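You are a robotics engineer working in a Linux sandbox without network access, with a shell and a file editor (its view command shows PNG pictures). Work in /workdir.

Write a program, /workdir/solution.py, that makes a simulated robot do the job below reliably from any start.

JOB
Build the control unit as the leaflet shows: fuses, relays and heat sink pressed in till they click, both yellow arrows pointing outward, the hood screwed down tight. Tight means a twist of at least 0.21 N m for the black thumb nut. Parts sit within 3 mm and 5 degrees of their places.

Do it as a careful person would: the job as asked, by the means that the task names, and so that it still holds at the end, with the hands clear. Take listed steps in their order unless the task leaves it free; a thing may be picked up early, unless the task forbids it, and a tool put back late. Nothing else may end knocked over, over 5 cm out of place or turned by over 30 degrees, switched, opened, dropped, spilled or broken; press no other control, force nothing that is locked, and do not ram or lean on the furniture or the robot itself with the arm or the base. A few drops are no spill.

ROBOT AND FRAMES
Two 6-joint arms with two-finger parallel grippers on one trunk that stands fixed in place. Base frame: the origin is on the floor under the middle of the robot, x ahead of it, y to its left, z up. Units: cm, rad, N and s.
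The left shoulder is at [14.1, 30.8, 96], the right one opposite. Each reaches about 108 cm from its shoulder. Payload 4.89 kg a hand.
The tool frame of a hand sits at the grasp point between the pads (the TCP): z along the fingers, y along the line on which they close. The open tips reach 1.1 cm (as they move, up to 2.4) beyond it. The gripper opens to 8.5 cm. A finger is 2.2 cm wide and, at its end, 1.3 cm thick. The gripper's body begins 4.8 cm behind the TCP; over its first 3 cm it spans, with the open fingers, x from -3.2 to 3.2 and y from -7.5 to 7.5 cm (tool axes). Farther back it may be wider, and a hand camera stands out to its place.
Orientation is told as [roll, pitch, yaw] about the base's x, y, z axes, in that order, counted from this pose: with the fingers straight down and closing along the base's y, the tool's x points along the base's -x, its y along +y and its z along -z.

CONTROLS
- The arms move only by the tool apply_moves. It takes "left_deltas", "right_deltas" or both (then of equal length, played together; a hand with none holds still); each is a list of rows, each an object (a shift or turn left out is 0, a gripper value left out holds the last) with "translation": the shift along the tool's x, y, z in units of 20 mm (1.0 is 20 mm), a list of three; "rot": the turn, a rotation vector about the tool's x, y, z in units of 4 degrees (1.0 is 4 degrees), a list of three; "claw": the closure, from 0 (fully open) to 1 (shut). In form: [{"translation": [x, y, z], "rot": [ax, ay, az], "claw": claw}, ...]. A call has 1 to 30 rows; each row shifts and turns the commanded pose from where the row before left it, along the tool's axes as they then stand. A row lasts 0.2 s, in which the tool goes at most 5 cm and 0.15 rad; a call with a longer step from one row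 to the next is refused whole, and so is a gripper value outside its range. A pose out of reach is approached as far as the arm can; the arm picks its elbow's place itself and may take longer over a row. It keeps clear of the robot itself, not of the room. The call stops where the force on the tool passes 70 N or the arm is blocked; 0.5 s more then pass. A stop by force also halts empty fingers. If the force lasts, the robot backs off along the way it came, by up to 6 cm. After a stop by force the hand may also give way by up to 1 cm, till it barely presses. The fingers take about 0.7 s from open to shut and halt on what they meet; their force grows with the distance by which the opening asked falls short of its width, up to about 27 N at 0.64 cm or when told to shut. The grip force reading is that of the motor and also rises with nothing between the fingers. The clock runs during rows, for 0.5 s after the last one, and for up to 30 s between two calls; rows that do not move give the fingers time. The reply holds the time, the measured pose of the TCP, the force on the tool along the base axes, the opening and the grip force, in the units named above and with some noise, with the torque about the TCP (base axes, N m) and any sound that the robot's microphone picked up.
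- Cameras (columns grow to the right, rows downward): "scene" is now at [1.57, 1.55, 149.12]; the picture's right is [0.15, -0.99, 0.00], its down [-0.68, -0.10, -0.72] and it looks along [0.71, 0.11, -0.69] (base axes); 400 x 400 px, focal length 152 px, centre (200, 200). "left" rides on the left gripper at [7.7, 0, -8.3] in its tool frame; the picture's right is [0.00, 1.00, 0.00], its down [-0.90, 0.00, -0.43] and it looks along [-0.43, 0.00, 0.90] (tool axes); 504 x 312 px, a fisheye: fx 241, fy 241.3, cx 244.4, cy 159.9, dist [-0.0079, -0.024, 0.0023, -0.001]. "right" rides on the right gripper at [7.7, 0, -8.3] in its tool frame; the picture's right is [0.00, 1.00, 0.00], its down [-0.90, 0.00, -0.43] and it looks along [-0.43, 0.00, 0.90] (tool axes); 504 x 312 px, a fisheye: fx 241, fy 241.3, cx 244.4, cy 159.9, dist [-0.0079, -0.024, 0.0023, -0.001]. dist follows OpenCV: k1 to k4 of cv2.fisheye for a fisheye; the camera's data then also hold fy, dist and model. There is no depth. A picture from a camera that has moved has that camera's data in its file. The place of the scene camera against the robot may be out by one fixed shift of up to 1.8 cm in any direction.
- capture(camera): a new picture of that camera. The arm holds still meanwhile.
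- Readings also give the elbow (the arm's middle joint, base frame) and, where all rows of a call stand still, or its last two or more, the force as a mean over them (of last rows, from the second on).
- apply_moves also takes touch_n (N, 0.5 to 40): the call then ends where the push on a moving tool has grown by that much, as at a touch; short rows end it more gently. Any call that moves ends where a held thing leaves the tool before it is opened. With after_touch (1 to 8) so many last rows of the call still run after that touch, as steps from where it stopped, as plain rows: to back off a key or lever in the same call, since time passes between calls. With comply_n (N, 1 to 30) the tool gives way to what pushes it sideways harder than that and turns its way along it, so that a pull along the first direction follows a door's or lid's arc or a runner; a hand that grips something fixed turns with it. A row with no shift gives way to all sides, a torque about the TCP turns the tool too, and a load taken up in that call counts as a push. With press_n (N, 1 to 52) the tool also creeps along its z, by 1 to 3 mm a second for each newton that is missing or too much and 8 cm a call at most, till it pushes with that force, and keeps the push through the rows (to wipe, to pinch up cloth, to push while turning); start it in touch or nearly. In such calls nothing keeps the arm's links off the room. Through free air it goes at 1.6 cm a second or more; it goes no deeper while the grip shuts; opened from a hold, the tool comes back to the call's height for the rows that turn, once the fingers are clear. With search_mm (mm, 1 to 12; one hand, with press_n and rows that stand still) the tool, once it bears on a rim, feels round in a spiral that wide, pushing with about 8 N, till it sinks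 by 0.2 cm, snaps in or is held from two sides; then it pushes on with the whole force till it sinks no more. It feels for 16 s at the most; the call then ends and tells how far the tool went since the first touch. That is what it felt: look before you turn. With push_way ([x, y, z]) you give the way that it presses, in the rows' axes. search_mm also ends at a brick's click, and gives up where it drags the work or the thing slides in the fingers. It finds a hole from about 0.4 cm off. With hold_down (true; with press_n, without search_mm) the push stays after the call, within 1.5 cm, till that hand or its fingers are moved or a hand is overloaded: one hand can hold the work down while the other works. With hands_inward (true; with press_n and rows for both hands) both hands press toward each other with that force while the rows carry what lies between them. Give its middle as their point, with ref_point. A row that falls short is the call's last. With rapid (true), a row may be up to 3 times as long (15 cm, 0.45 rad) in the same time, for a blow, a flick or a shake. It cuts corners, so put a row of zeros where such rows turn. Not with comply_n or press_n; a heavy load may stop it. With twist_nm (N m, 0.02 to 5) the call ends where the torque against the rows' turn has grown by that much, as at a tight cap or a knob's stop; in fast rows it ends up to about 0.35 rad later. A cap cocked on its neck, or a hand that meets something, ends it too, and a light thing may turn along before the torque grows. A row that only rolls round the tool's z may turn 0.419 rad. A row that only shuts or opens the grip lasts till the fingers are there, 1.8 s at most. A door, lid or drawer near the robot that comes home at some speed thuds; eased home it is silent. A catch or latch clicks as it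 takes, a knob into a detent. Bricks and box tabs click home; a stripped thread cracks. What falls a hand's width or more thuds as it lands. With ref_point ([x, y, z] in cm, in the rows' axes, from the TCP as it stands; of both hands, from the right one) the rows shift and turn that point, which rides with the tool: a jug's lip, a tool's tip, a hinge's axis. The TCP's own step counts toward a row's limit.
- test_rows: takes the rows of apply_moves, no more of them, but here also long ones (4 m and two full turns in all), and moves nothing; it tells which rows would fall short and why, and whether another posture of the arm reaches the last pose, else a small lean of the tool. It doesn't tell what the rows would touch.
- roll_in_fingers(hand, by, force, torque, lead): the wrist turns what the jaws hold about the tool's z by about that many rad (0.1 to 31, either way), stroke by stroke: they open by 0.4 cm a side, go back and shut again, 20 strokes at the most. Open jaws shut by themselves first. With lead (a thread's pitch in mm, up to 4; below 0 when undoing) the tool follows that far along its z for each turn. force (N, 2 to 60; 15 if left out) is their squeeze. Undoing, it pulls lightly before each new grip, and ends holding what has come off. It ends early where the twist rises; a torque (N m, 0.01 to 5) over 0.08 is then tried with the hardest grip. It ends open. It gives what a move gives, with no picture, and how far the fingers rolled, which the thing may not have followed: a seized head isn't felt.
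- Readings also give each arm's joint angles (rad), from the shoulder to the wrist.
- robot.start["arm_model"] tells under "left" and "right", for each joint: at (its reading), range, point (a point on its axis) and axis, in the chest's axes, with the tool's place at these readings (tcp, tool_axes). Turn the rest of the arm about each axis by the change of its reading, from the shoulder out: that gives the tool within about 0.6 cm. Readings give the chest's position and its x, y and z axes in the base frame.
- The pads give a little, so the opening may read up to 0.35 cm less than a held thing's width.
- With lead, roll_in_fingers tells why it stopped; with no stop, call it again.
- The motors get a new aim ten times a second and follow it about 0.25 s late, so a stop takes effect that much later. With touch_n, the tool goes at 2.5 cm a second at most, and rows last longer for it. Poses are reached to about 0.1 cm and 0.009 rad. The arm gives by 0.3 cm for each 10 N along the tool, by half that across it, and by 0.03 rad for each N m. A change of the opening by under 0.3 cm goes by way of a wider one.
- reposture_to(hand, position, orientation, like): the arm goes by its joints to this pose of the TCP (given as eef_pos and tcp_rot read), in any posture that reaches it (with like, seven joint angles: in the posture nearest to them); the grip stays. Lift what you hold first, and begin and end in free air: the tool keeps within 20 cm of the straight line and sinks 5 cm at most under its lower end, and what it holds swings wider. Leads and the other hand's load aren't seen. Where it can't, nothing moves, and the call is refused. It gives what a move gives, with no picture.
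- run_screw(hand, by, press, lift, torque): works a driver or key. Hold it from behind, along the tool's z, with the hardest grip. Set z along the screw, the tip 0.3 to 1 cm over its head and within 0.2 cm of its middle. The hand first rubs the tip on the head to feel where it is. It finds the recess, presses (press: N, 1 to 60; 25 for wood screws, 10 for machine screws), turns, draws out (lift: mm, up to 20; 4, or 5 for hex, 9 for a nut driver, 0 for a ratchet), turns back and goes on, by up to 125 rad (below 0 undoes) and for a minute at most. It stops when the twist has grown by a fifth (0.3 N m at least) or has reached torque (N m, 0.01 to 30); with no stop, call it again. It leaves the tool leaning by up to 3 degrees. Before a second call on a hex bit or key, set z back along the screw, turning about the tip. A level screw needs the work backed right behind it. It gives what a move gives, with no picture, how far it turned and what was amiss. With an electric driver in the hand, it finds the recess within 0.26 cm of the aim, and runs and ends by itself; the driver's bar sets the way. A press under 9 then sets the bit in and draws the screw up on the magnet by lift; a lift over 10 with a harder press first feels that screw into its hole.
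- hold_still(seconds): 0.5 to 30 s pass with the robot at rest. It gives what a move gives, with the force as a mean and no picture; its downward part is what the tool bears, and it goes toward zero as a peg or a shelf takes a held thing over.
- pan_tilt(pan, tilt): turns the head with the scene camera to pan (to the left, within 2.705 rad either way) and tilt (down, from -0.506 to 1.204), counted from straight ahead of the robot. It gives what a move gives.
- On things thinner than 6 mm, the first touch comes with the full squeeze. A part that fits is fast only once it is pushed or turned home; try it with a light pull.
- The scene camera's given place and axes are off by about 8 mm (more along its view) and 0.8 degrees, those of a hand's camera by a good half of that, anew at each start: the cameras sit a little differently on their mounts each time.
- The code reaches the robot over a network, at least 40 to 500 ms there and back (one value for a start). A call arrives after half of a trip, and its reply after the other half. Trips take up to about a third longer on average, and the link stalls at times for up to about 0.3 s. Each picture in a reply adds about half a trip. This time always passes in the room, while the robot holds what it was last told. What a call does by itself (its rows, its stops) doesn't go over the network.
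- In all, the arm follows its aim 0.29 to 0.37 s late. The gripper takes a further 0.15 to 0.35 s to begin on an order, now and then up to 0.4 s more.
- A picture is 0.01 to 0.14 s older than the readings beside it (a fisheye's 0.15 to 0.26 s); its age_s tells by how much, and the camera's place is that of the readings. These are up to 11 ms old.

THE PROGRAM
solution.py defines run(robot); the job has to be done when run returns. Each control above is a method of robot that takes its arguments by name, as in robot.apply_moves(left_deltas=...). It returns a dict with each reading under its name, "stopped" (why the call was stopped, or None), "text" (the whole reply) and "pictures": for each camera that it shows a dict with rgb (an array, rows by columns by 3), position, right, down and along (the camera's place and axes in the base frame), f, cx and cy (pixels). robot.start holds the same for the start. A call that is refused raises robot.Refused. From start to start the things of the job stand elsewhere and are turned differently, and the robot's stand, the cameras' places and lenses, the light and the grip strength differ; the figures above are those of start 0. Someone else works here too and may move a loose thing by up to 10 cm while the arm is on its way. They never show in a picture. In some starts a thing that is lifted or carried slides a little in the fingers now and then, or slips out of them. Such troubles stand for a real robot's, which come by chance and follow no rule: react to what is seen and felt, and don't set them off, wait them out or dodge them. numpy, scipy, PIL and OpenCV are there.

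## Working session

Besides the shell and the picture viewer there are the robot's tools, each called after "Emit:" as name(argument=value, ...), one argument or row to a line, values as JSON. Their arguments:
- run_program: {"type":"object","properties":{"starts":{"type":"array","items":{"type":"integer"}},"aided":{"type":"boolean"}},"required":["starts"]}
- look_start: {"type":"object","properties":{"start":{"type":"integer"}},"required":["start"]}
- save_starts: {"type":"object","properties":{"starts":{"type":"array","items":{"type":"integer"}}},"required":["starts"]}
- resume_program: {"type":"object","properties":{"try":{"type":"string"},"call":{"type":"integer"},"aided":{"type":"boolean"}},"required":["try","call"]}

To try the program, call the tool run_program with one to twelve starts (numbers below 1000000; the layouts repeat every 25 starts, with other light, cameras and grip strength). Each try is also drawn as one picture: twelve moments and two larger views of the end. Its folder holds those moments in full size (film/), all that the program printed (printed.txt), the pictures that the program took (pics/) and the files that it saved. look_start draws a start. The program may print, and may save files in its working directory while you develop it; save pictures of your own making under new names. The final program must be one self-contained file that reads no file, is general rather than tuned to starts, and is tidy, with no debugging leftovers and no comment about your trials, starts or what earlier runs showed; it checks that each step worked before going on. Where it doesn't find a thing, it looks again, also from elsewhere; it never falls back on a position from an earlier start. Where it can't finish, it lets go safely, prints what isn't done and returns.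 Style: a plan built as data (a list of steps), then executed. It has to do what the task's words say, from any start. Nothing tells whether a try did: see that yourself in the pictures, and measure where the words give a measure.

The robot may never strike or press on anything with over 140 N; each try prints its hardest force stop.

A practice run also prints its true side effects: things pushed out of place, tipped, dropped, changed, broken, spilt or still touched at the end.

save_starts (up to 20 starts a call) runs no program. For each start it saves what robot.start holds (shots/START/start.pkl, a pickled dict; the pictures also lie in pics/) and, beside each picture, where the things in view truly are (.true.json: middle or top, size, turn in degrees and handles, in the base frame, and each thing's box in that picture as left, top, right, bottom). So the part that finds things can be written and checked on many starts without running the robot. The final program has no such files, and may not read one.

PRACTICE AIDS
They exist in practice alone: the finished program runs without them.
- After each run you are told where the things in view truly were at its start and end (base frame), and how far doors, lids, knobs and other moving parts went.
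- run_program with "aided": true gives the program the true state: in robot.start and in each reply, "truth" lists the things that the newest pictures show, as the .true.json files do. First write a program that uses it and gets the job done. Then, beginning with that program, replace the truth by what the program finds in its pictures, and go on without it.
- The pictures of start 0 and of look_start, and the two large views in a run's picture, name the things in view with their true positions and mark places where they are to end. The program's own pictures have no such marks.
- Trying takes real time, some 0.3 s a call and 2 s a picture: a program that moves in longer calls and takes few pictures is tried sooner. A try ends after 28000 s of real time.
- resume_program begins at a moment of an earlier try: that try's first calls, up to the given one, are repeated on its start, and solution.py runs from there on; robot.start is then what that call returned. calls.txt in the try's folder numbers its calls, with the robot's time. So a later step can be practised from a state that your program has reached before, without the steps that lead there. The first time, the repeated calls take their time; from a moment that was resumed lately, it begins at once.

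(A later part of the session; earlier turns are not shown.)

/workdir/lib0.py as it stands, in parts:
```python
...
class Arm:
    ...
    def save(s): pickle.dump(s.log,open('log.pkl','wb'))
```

View /tmp/e3.png

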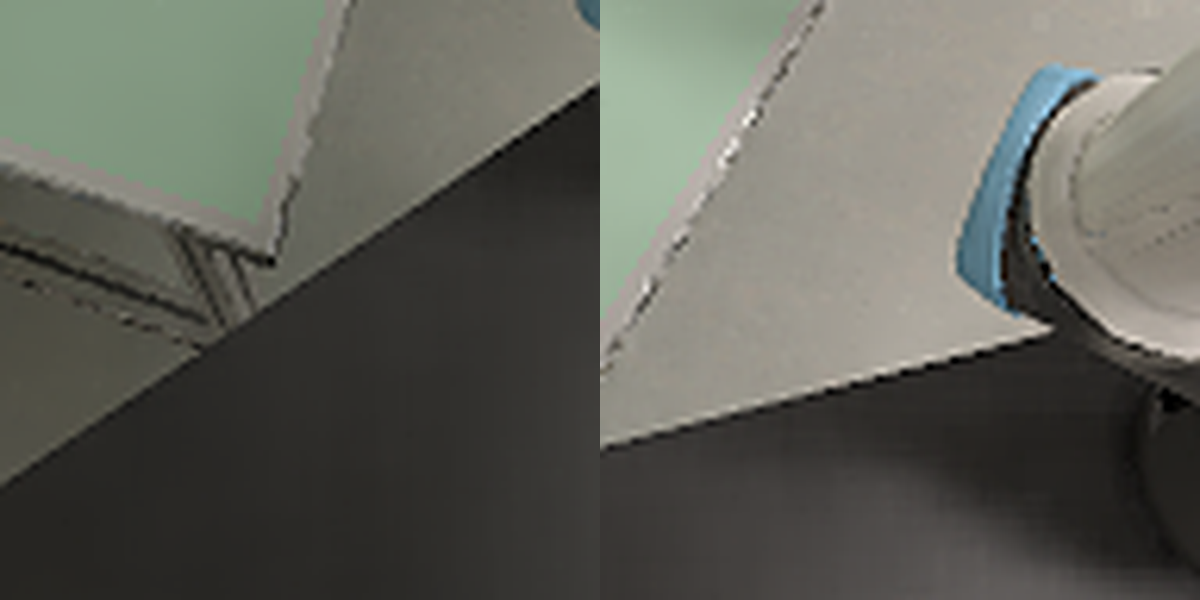

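View /tmp/s1.png

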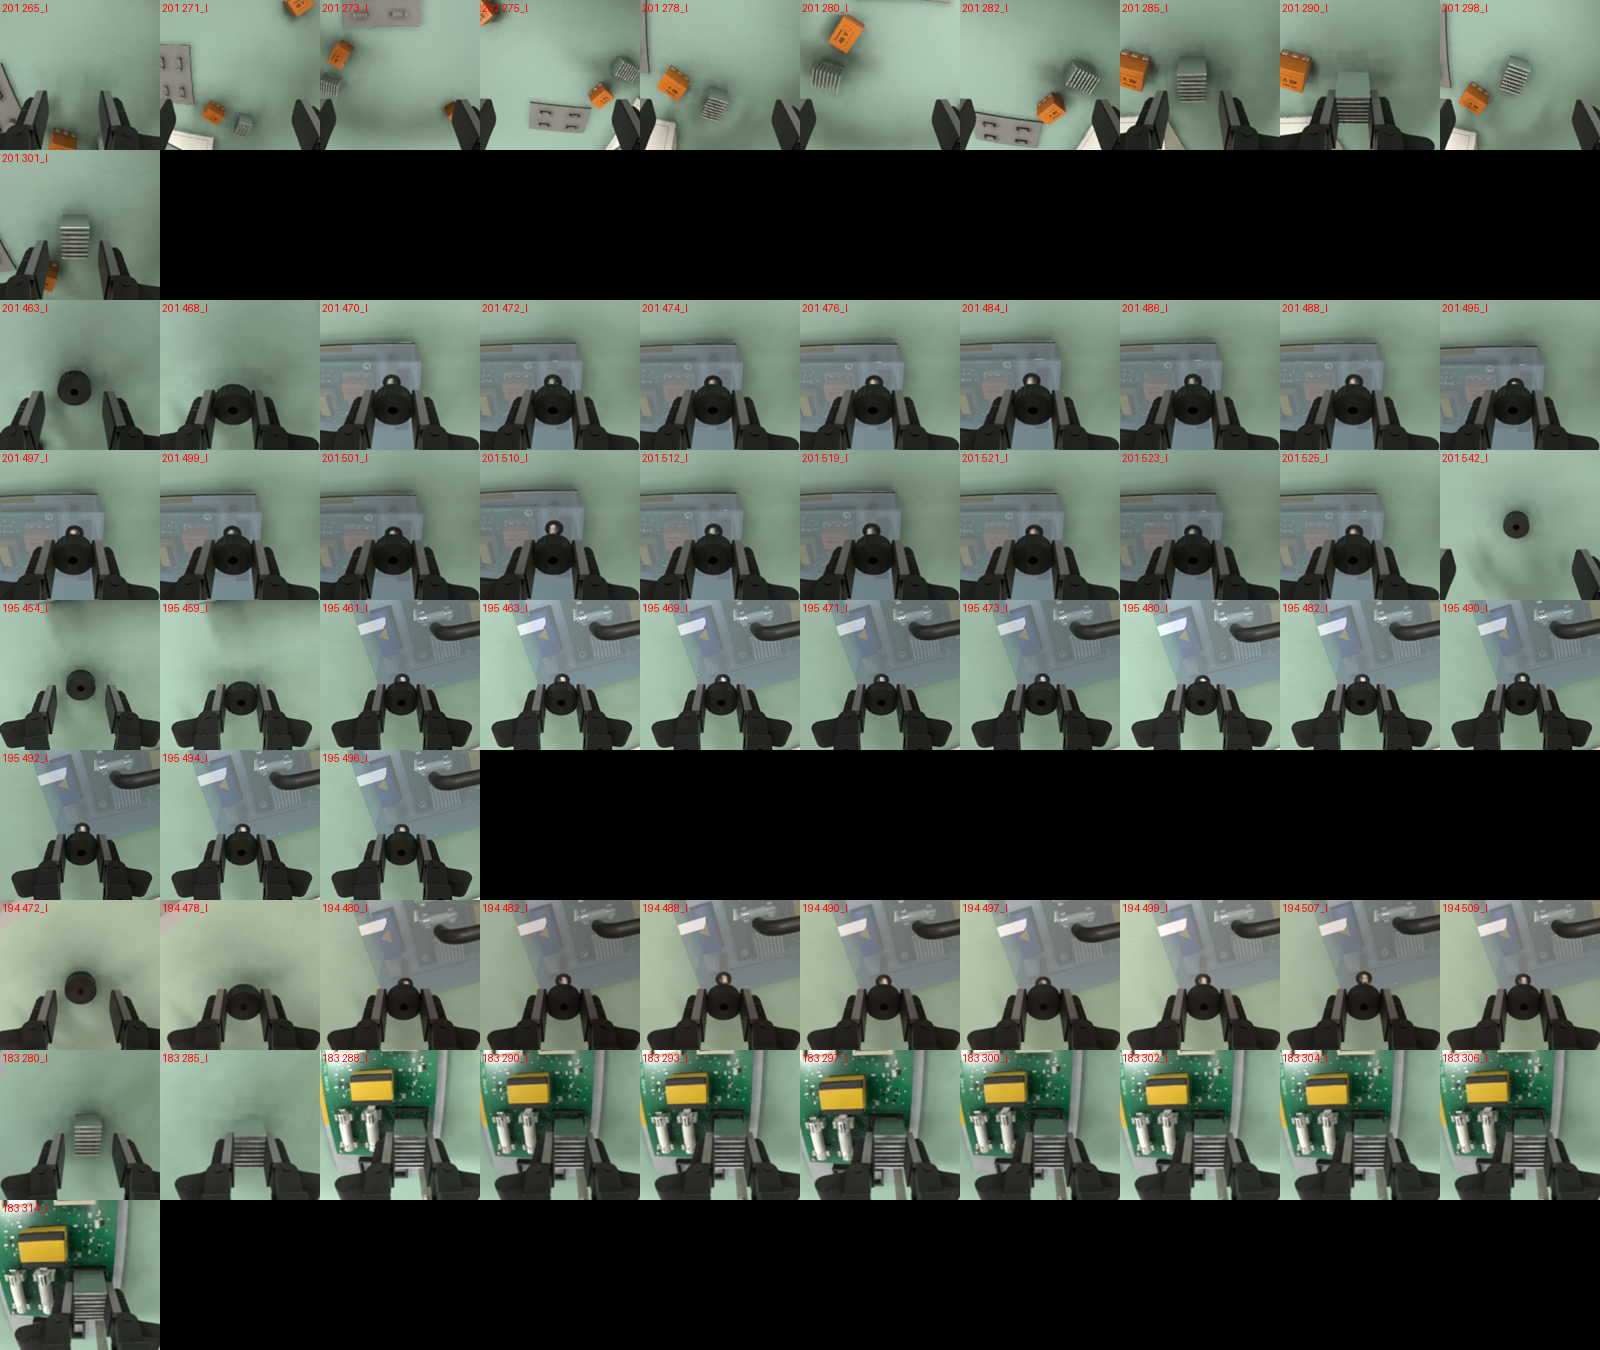

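View /tmp/s2.png

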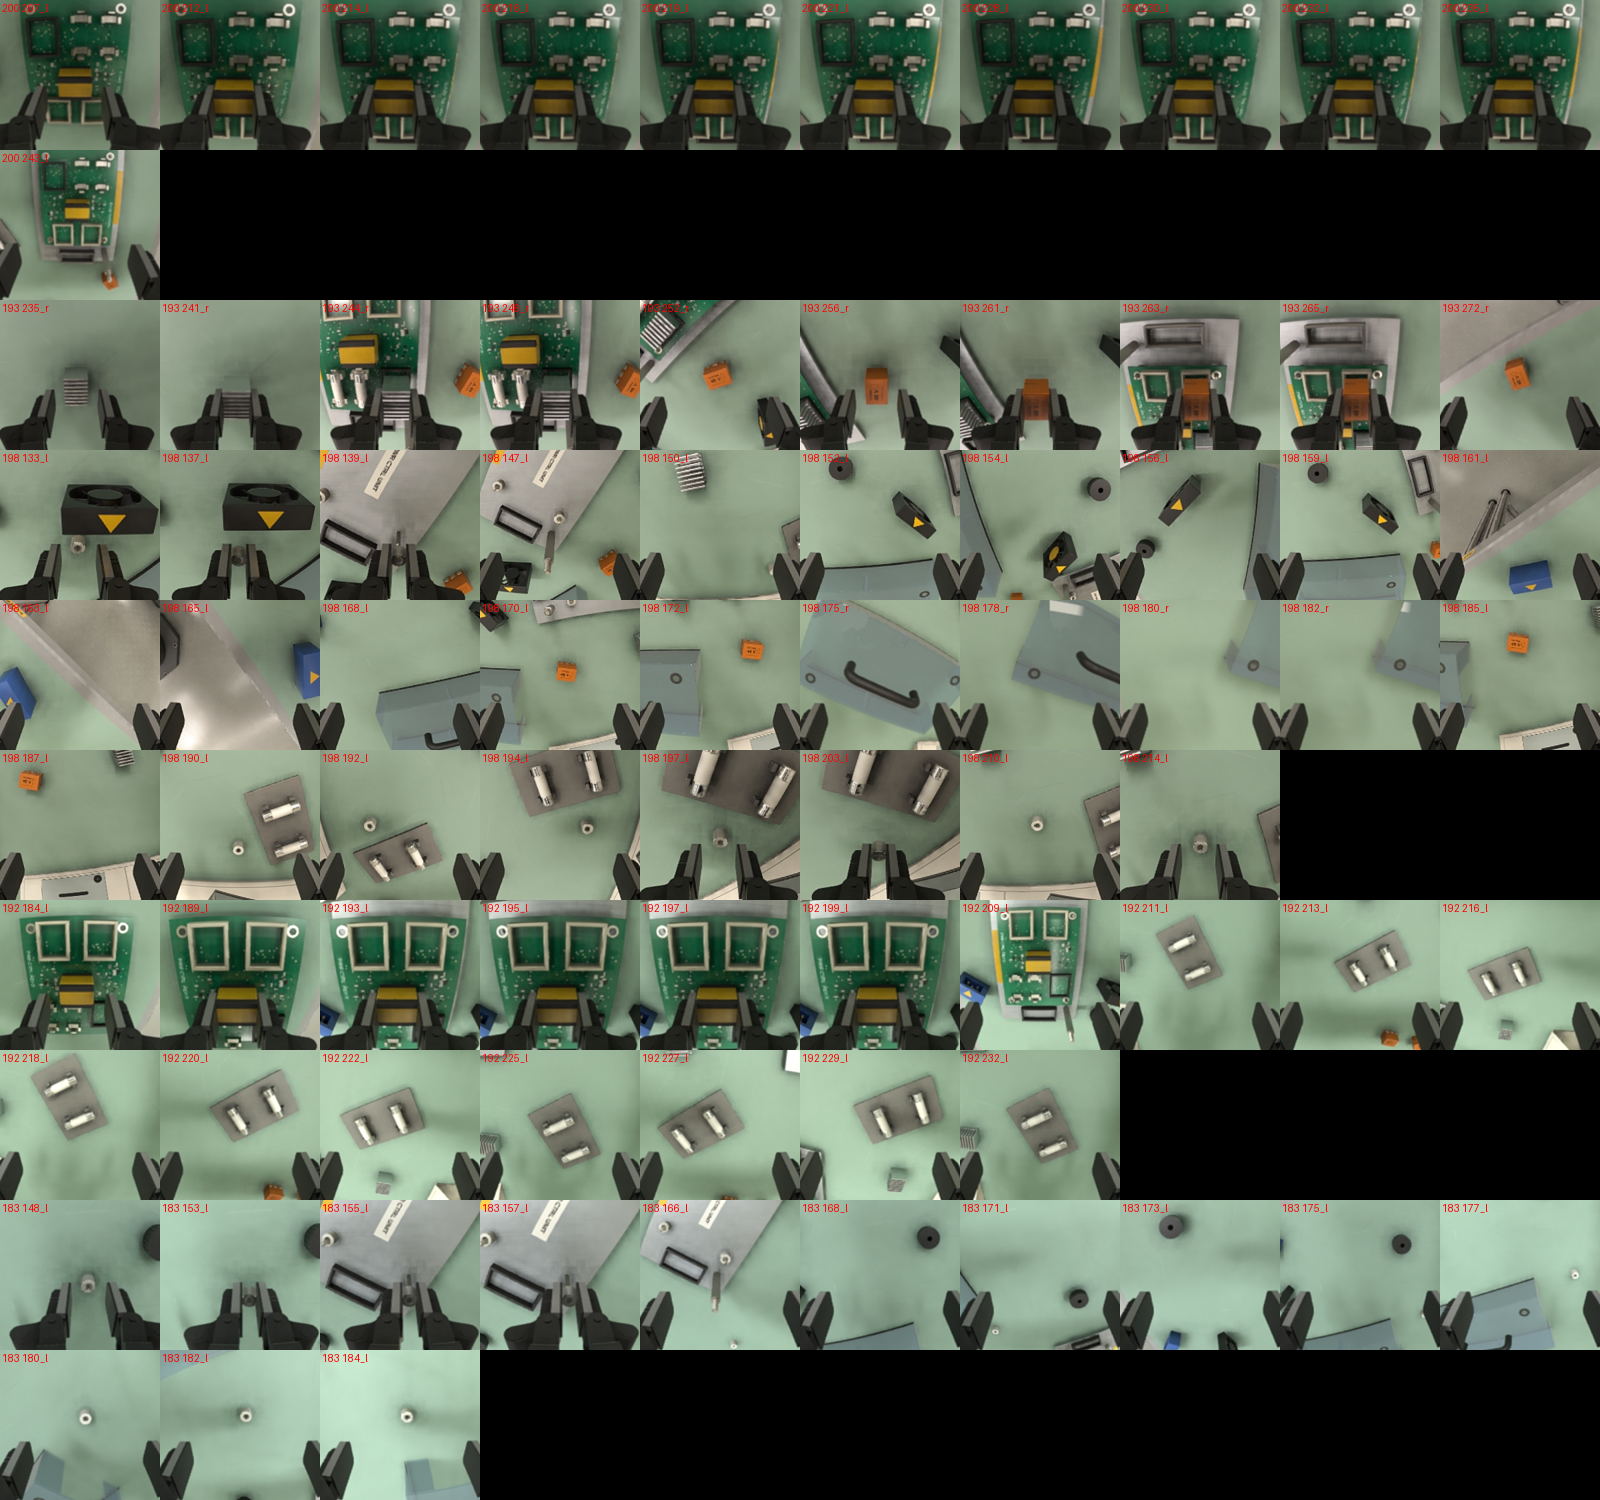

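```bash
cd /workdir && python - <<'E'
from PIL import Image
import glob
W=Image.new('RGB',(1200,600))
for i,(s,c) in enumerate(((191,(191,205)),(196,(231,158)))):
    im=Image.open(sorted(glob.glob('runs/031_start%d/film/*.png'%s))[-1]).convert('RGB'); print(im.size); k=im.size[1]/400; x0=(im.size[0]-im.size[1])/2
    if im.size[0]>1.5*im.size[1]: k,x0=1,0
    W.paste(im.crop([int(x0+k*(c[0]-30)),int(k*(c[1]-30)),int(x0+k*(c[0]+30)),int(k*(c[1]+30))]).resize((600,600),Image.LANCZOS),(600*i,0))
W.save('/tmp/e3.png')
E
grep -n "^TWIST" solution.py; grep -nE '#D|#F|brag|tag\(|open\(|truth' solution.py; cmp solution.py runs/031_start201/solution.py && echo "solution.py is the tried version"
```

```text
(640, 400)
(640, 400)
265:TWIST = 0.3                      # N m; the job asks for 0.21 at least
solution.py is the tried version
```

View /tmp/e3.png

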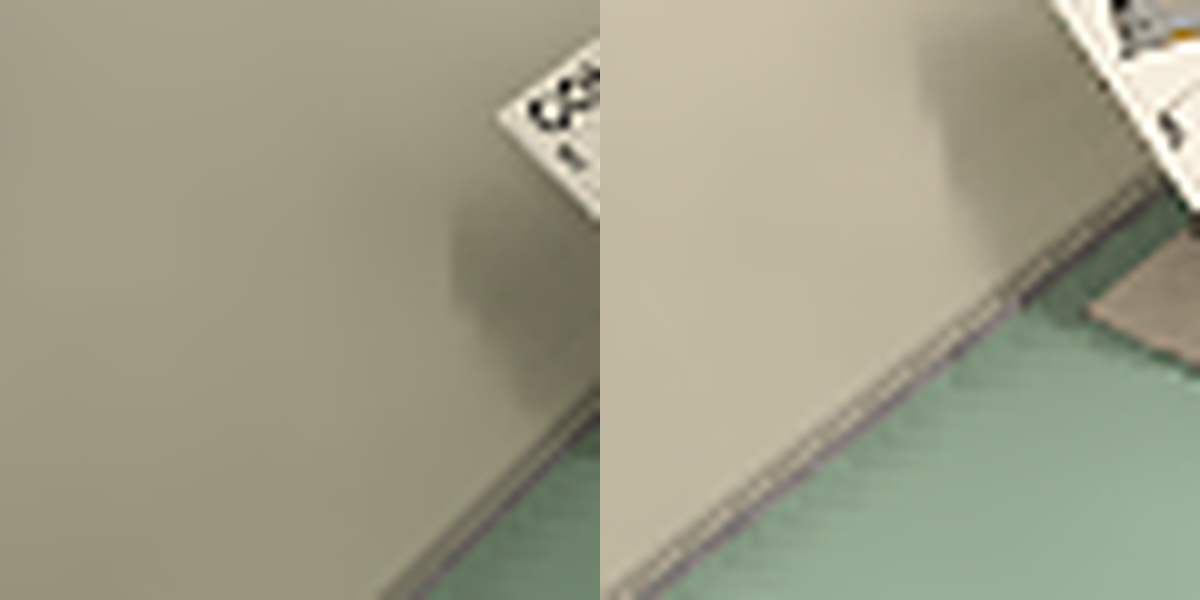

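```bash
cd /workdir && python - <<'E'
from PIL import Image
import glob
W=Image.new('RGB',(1200,600))
for i,(s,c) in enumerate(((191,(311,205)),(196,(351,158)))):
    im=Image.open(sorted(glob.glob('runs/031_start%d/film/*.png'%s))[-1]).convert('RGB')
    W.paste(im.crop((c[0]-30,c[1]-30,c[0]+30,c[1]+30)).resize((600,600),Image.LANCZOS),(600*i,0))
W.save('/tmp/e3.png')
E
```

```text
(no output)
```

View /tmp/e3.png

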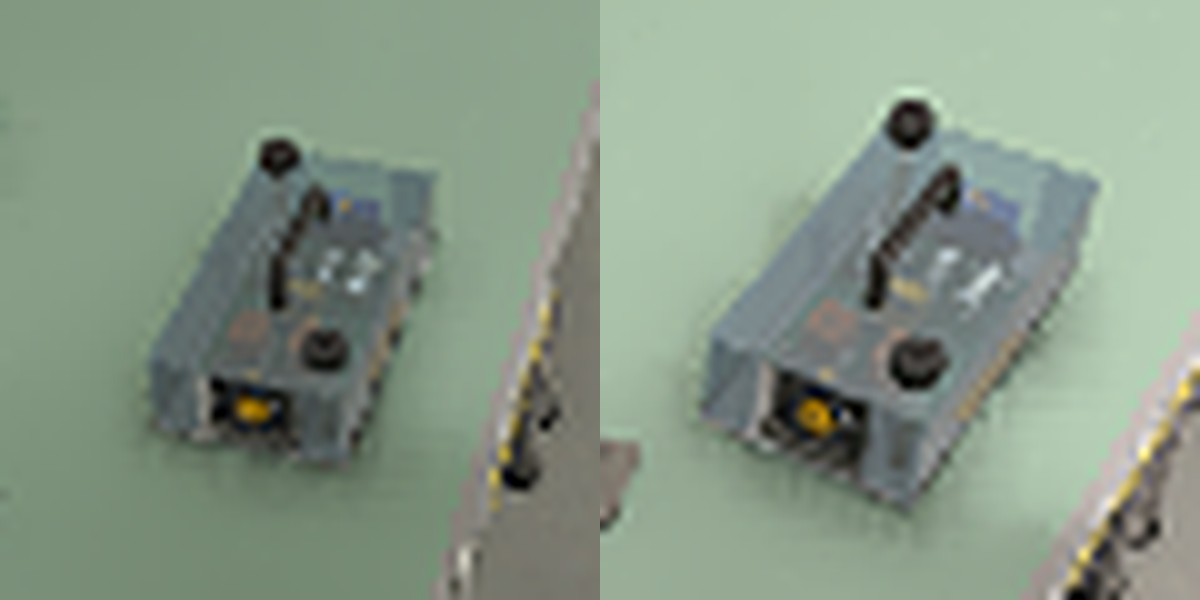

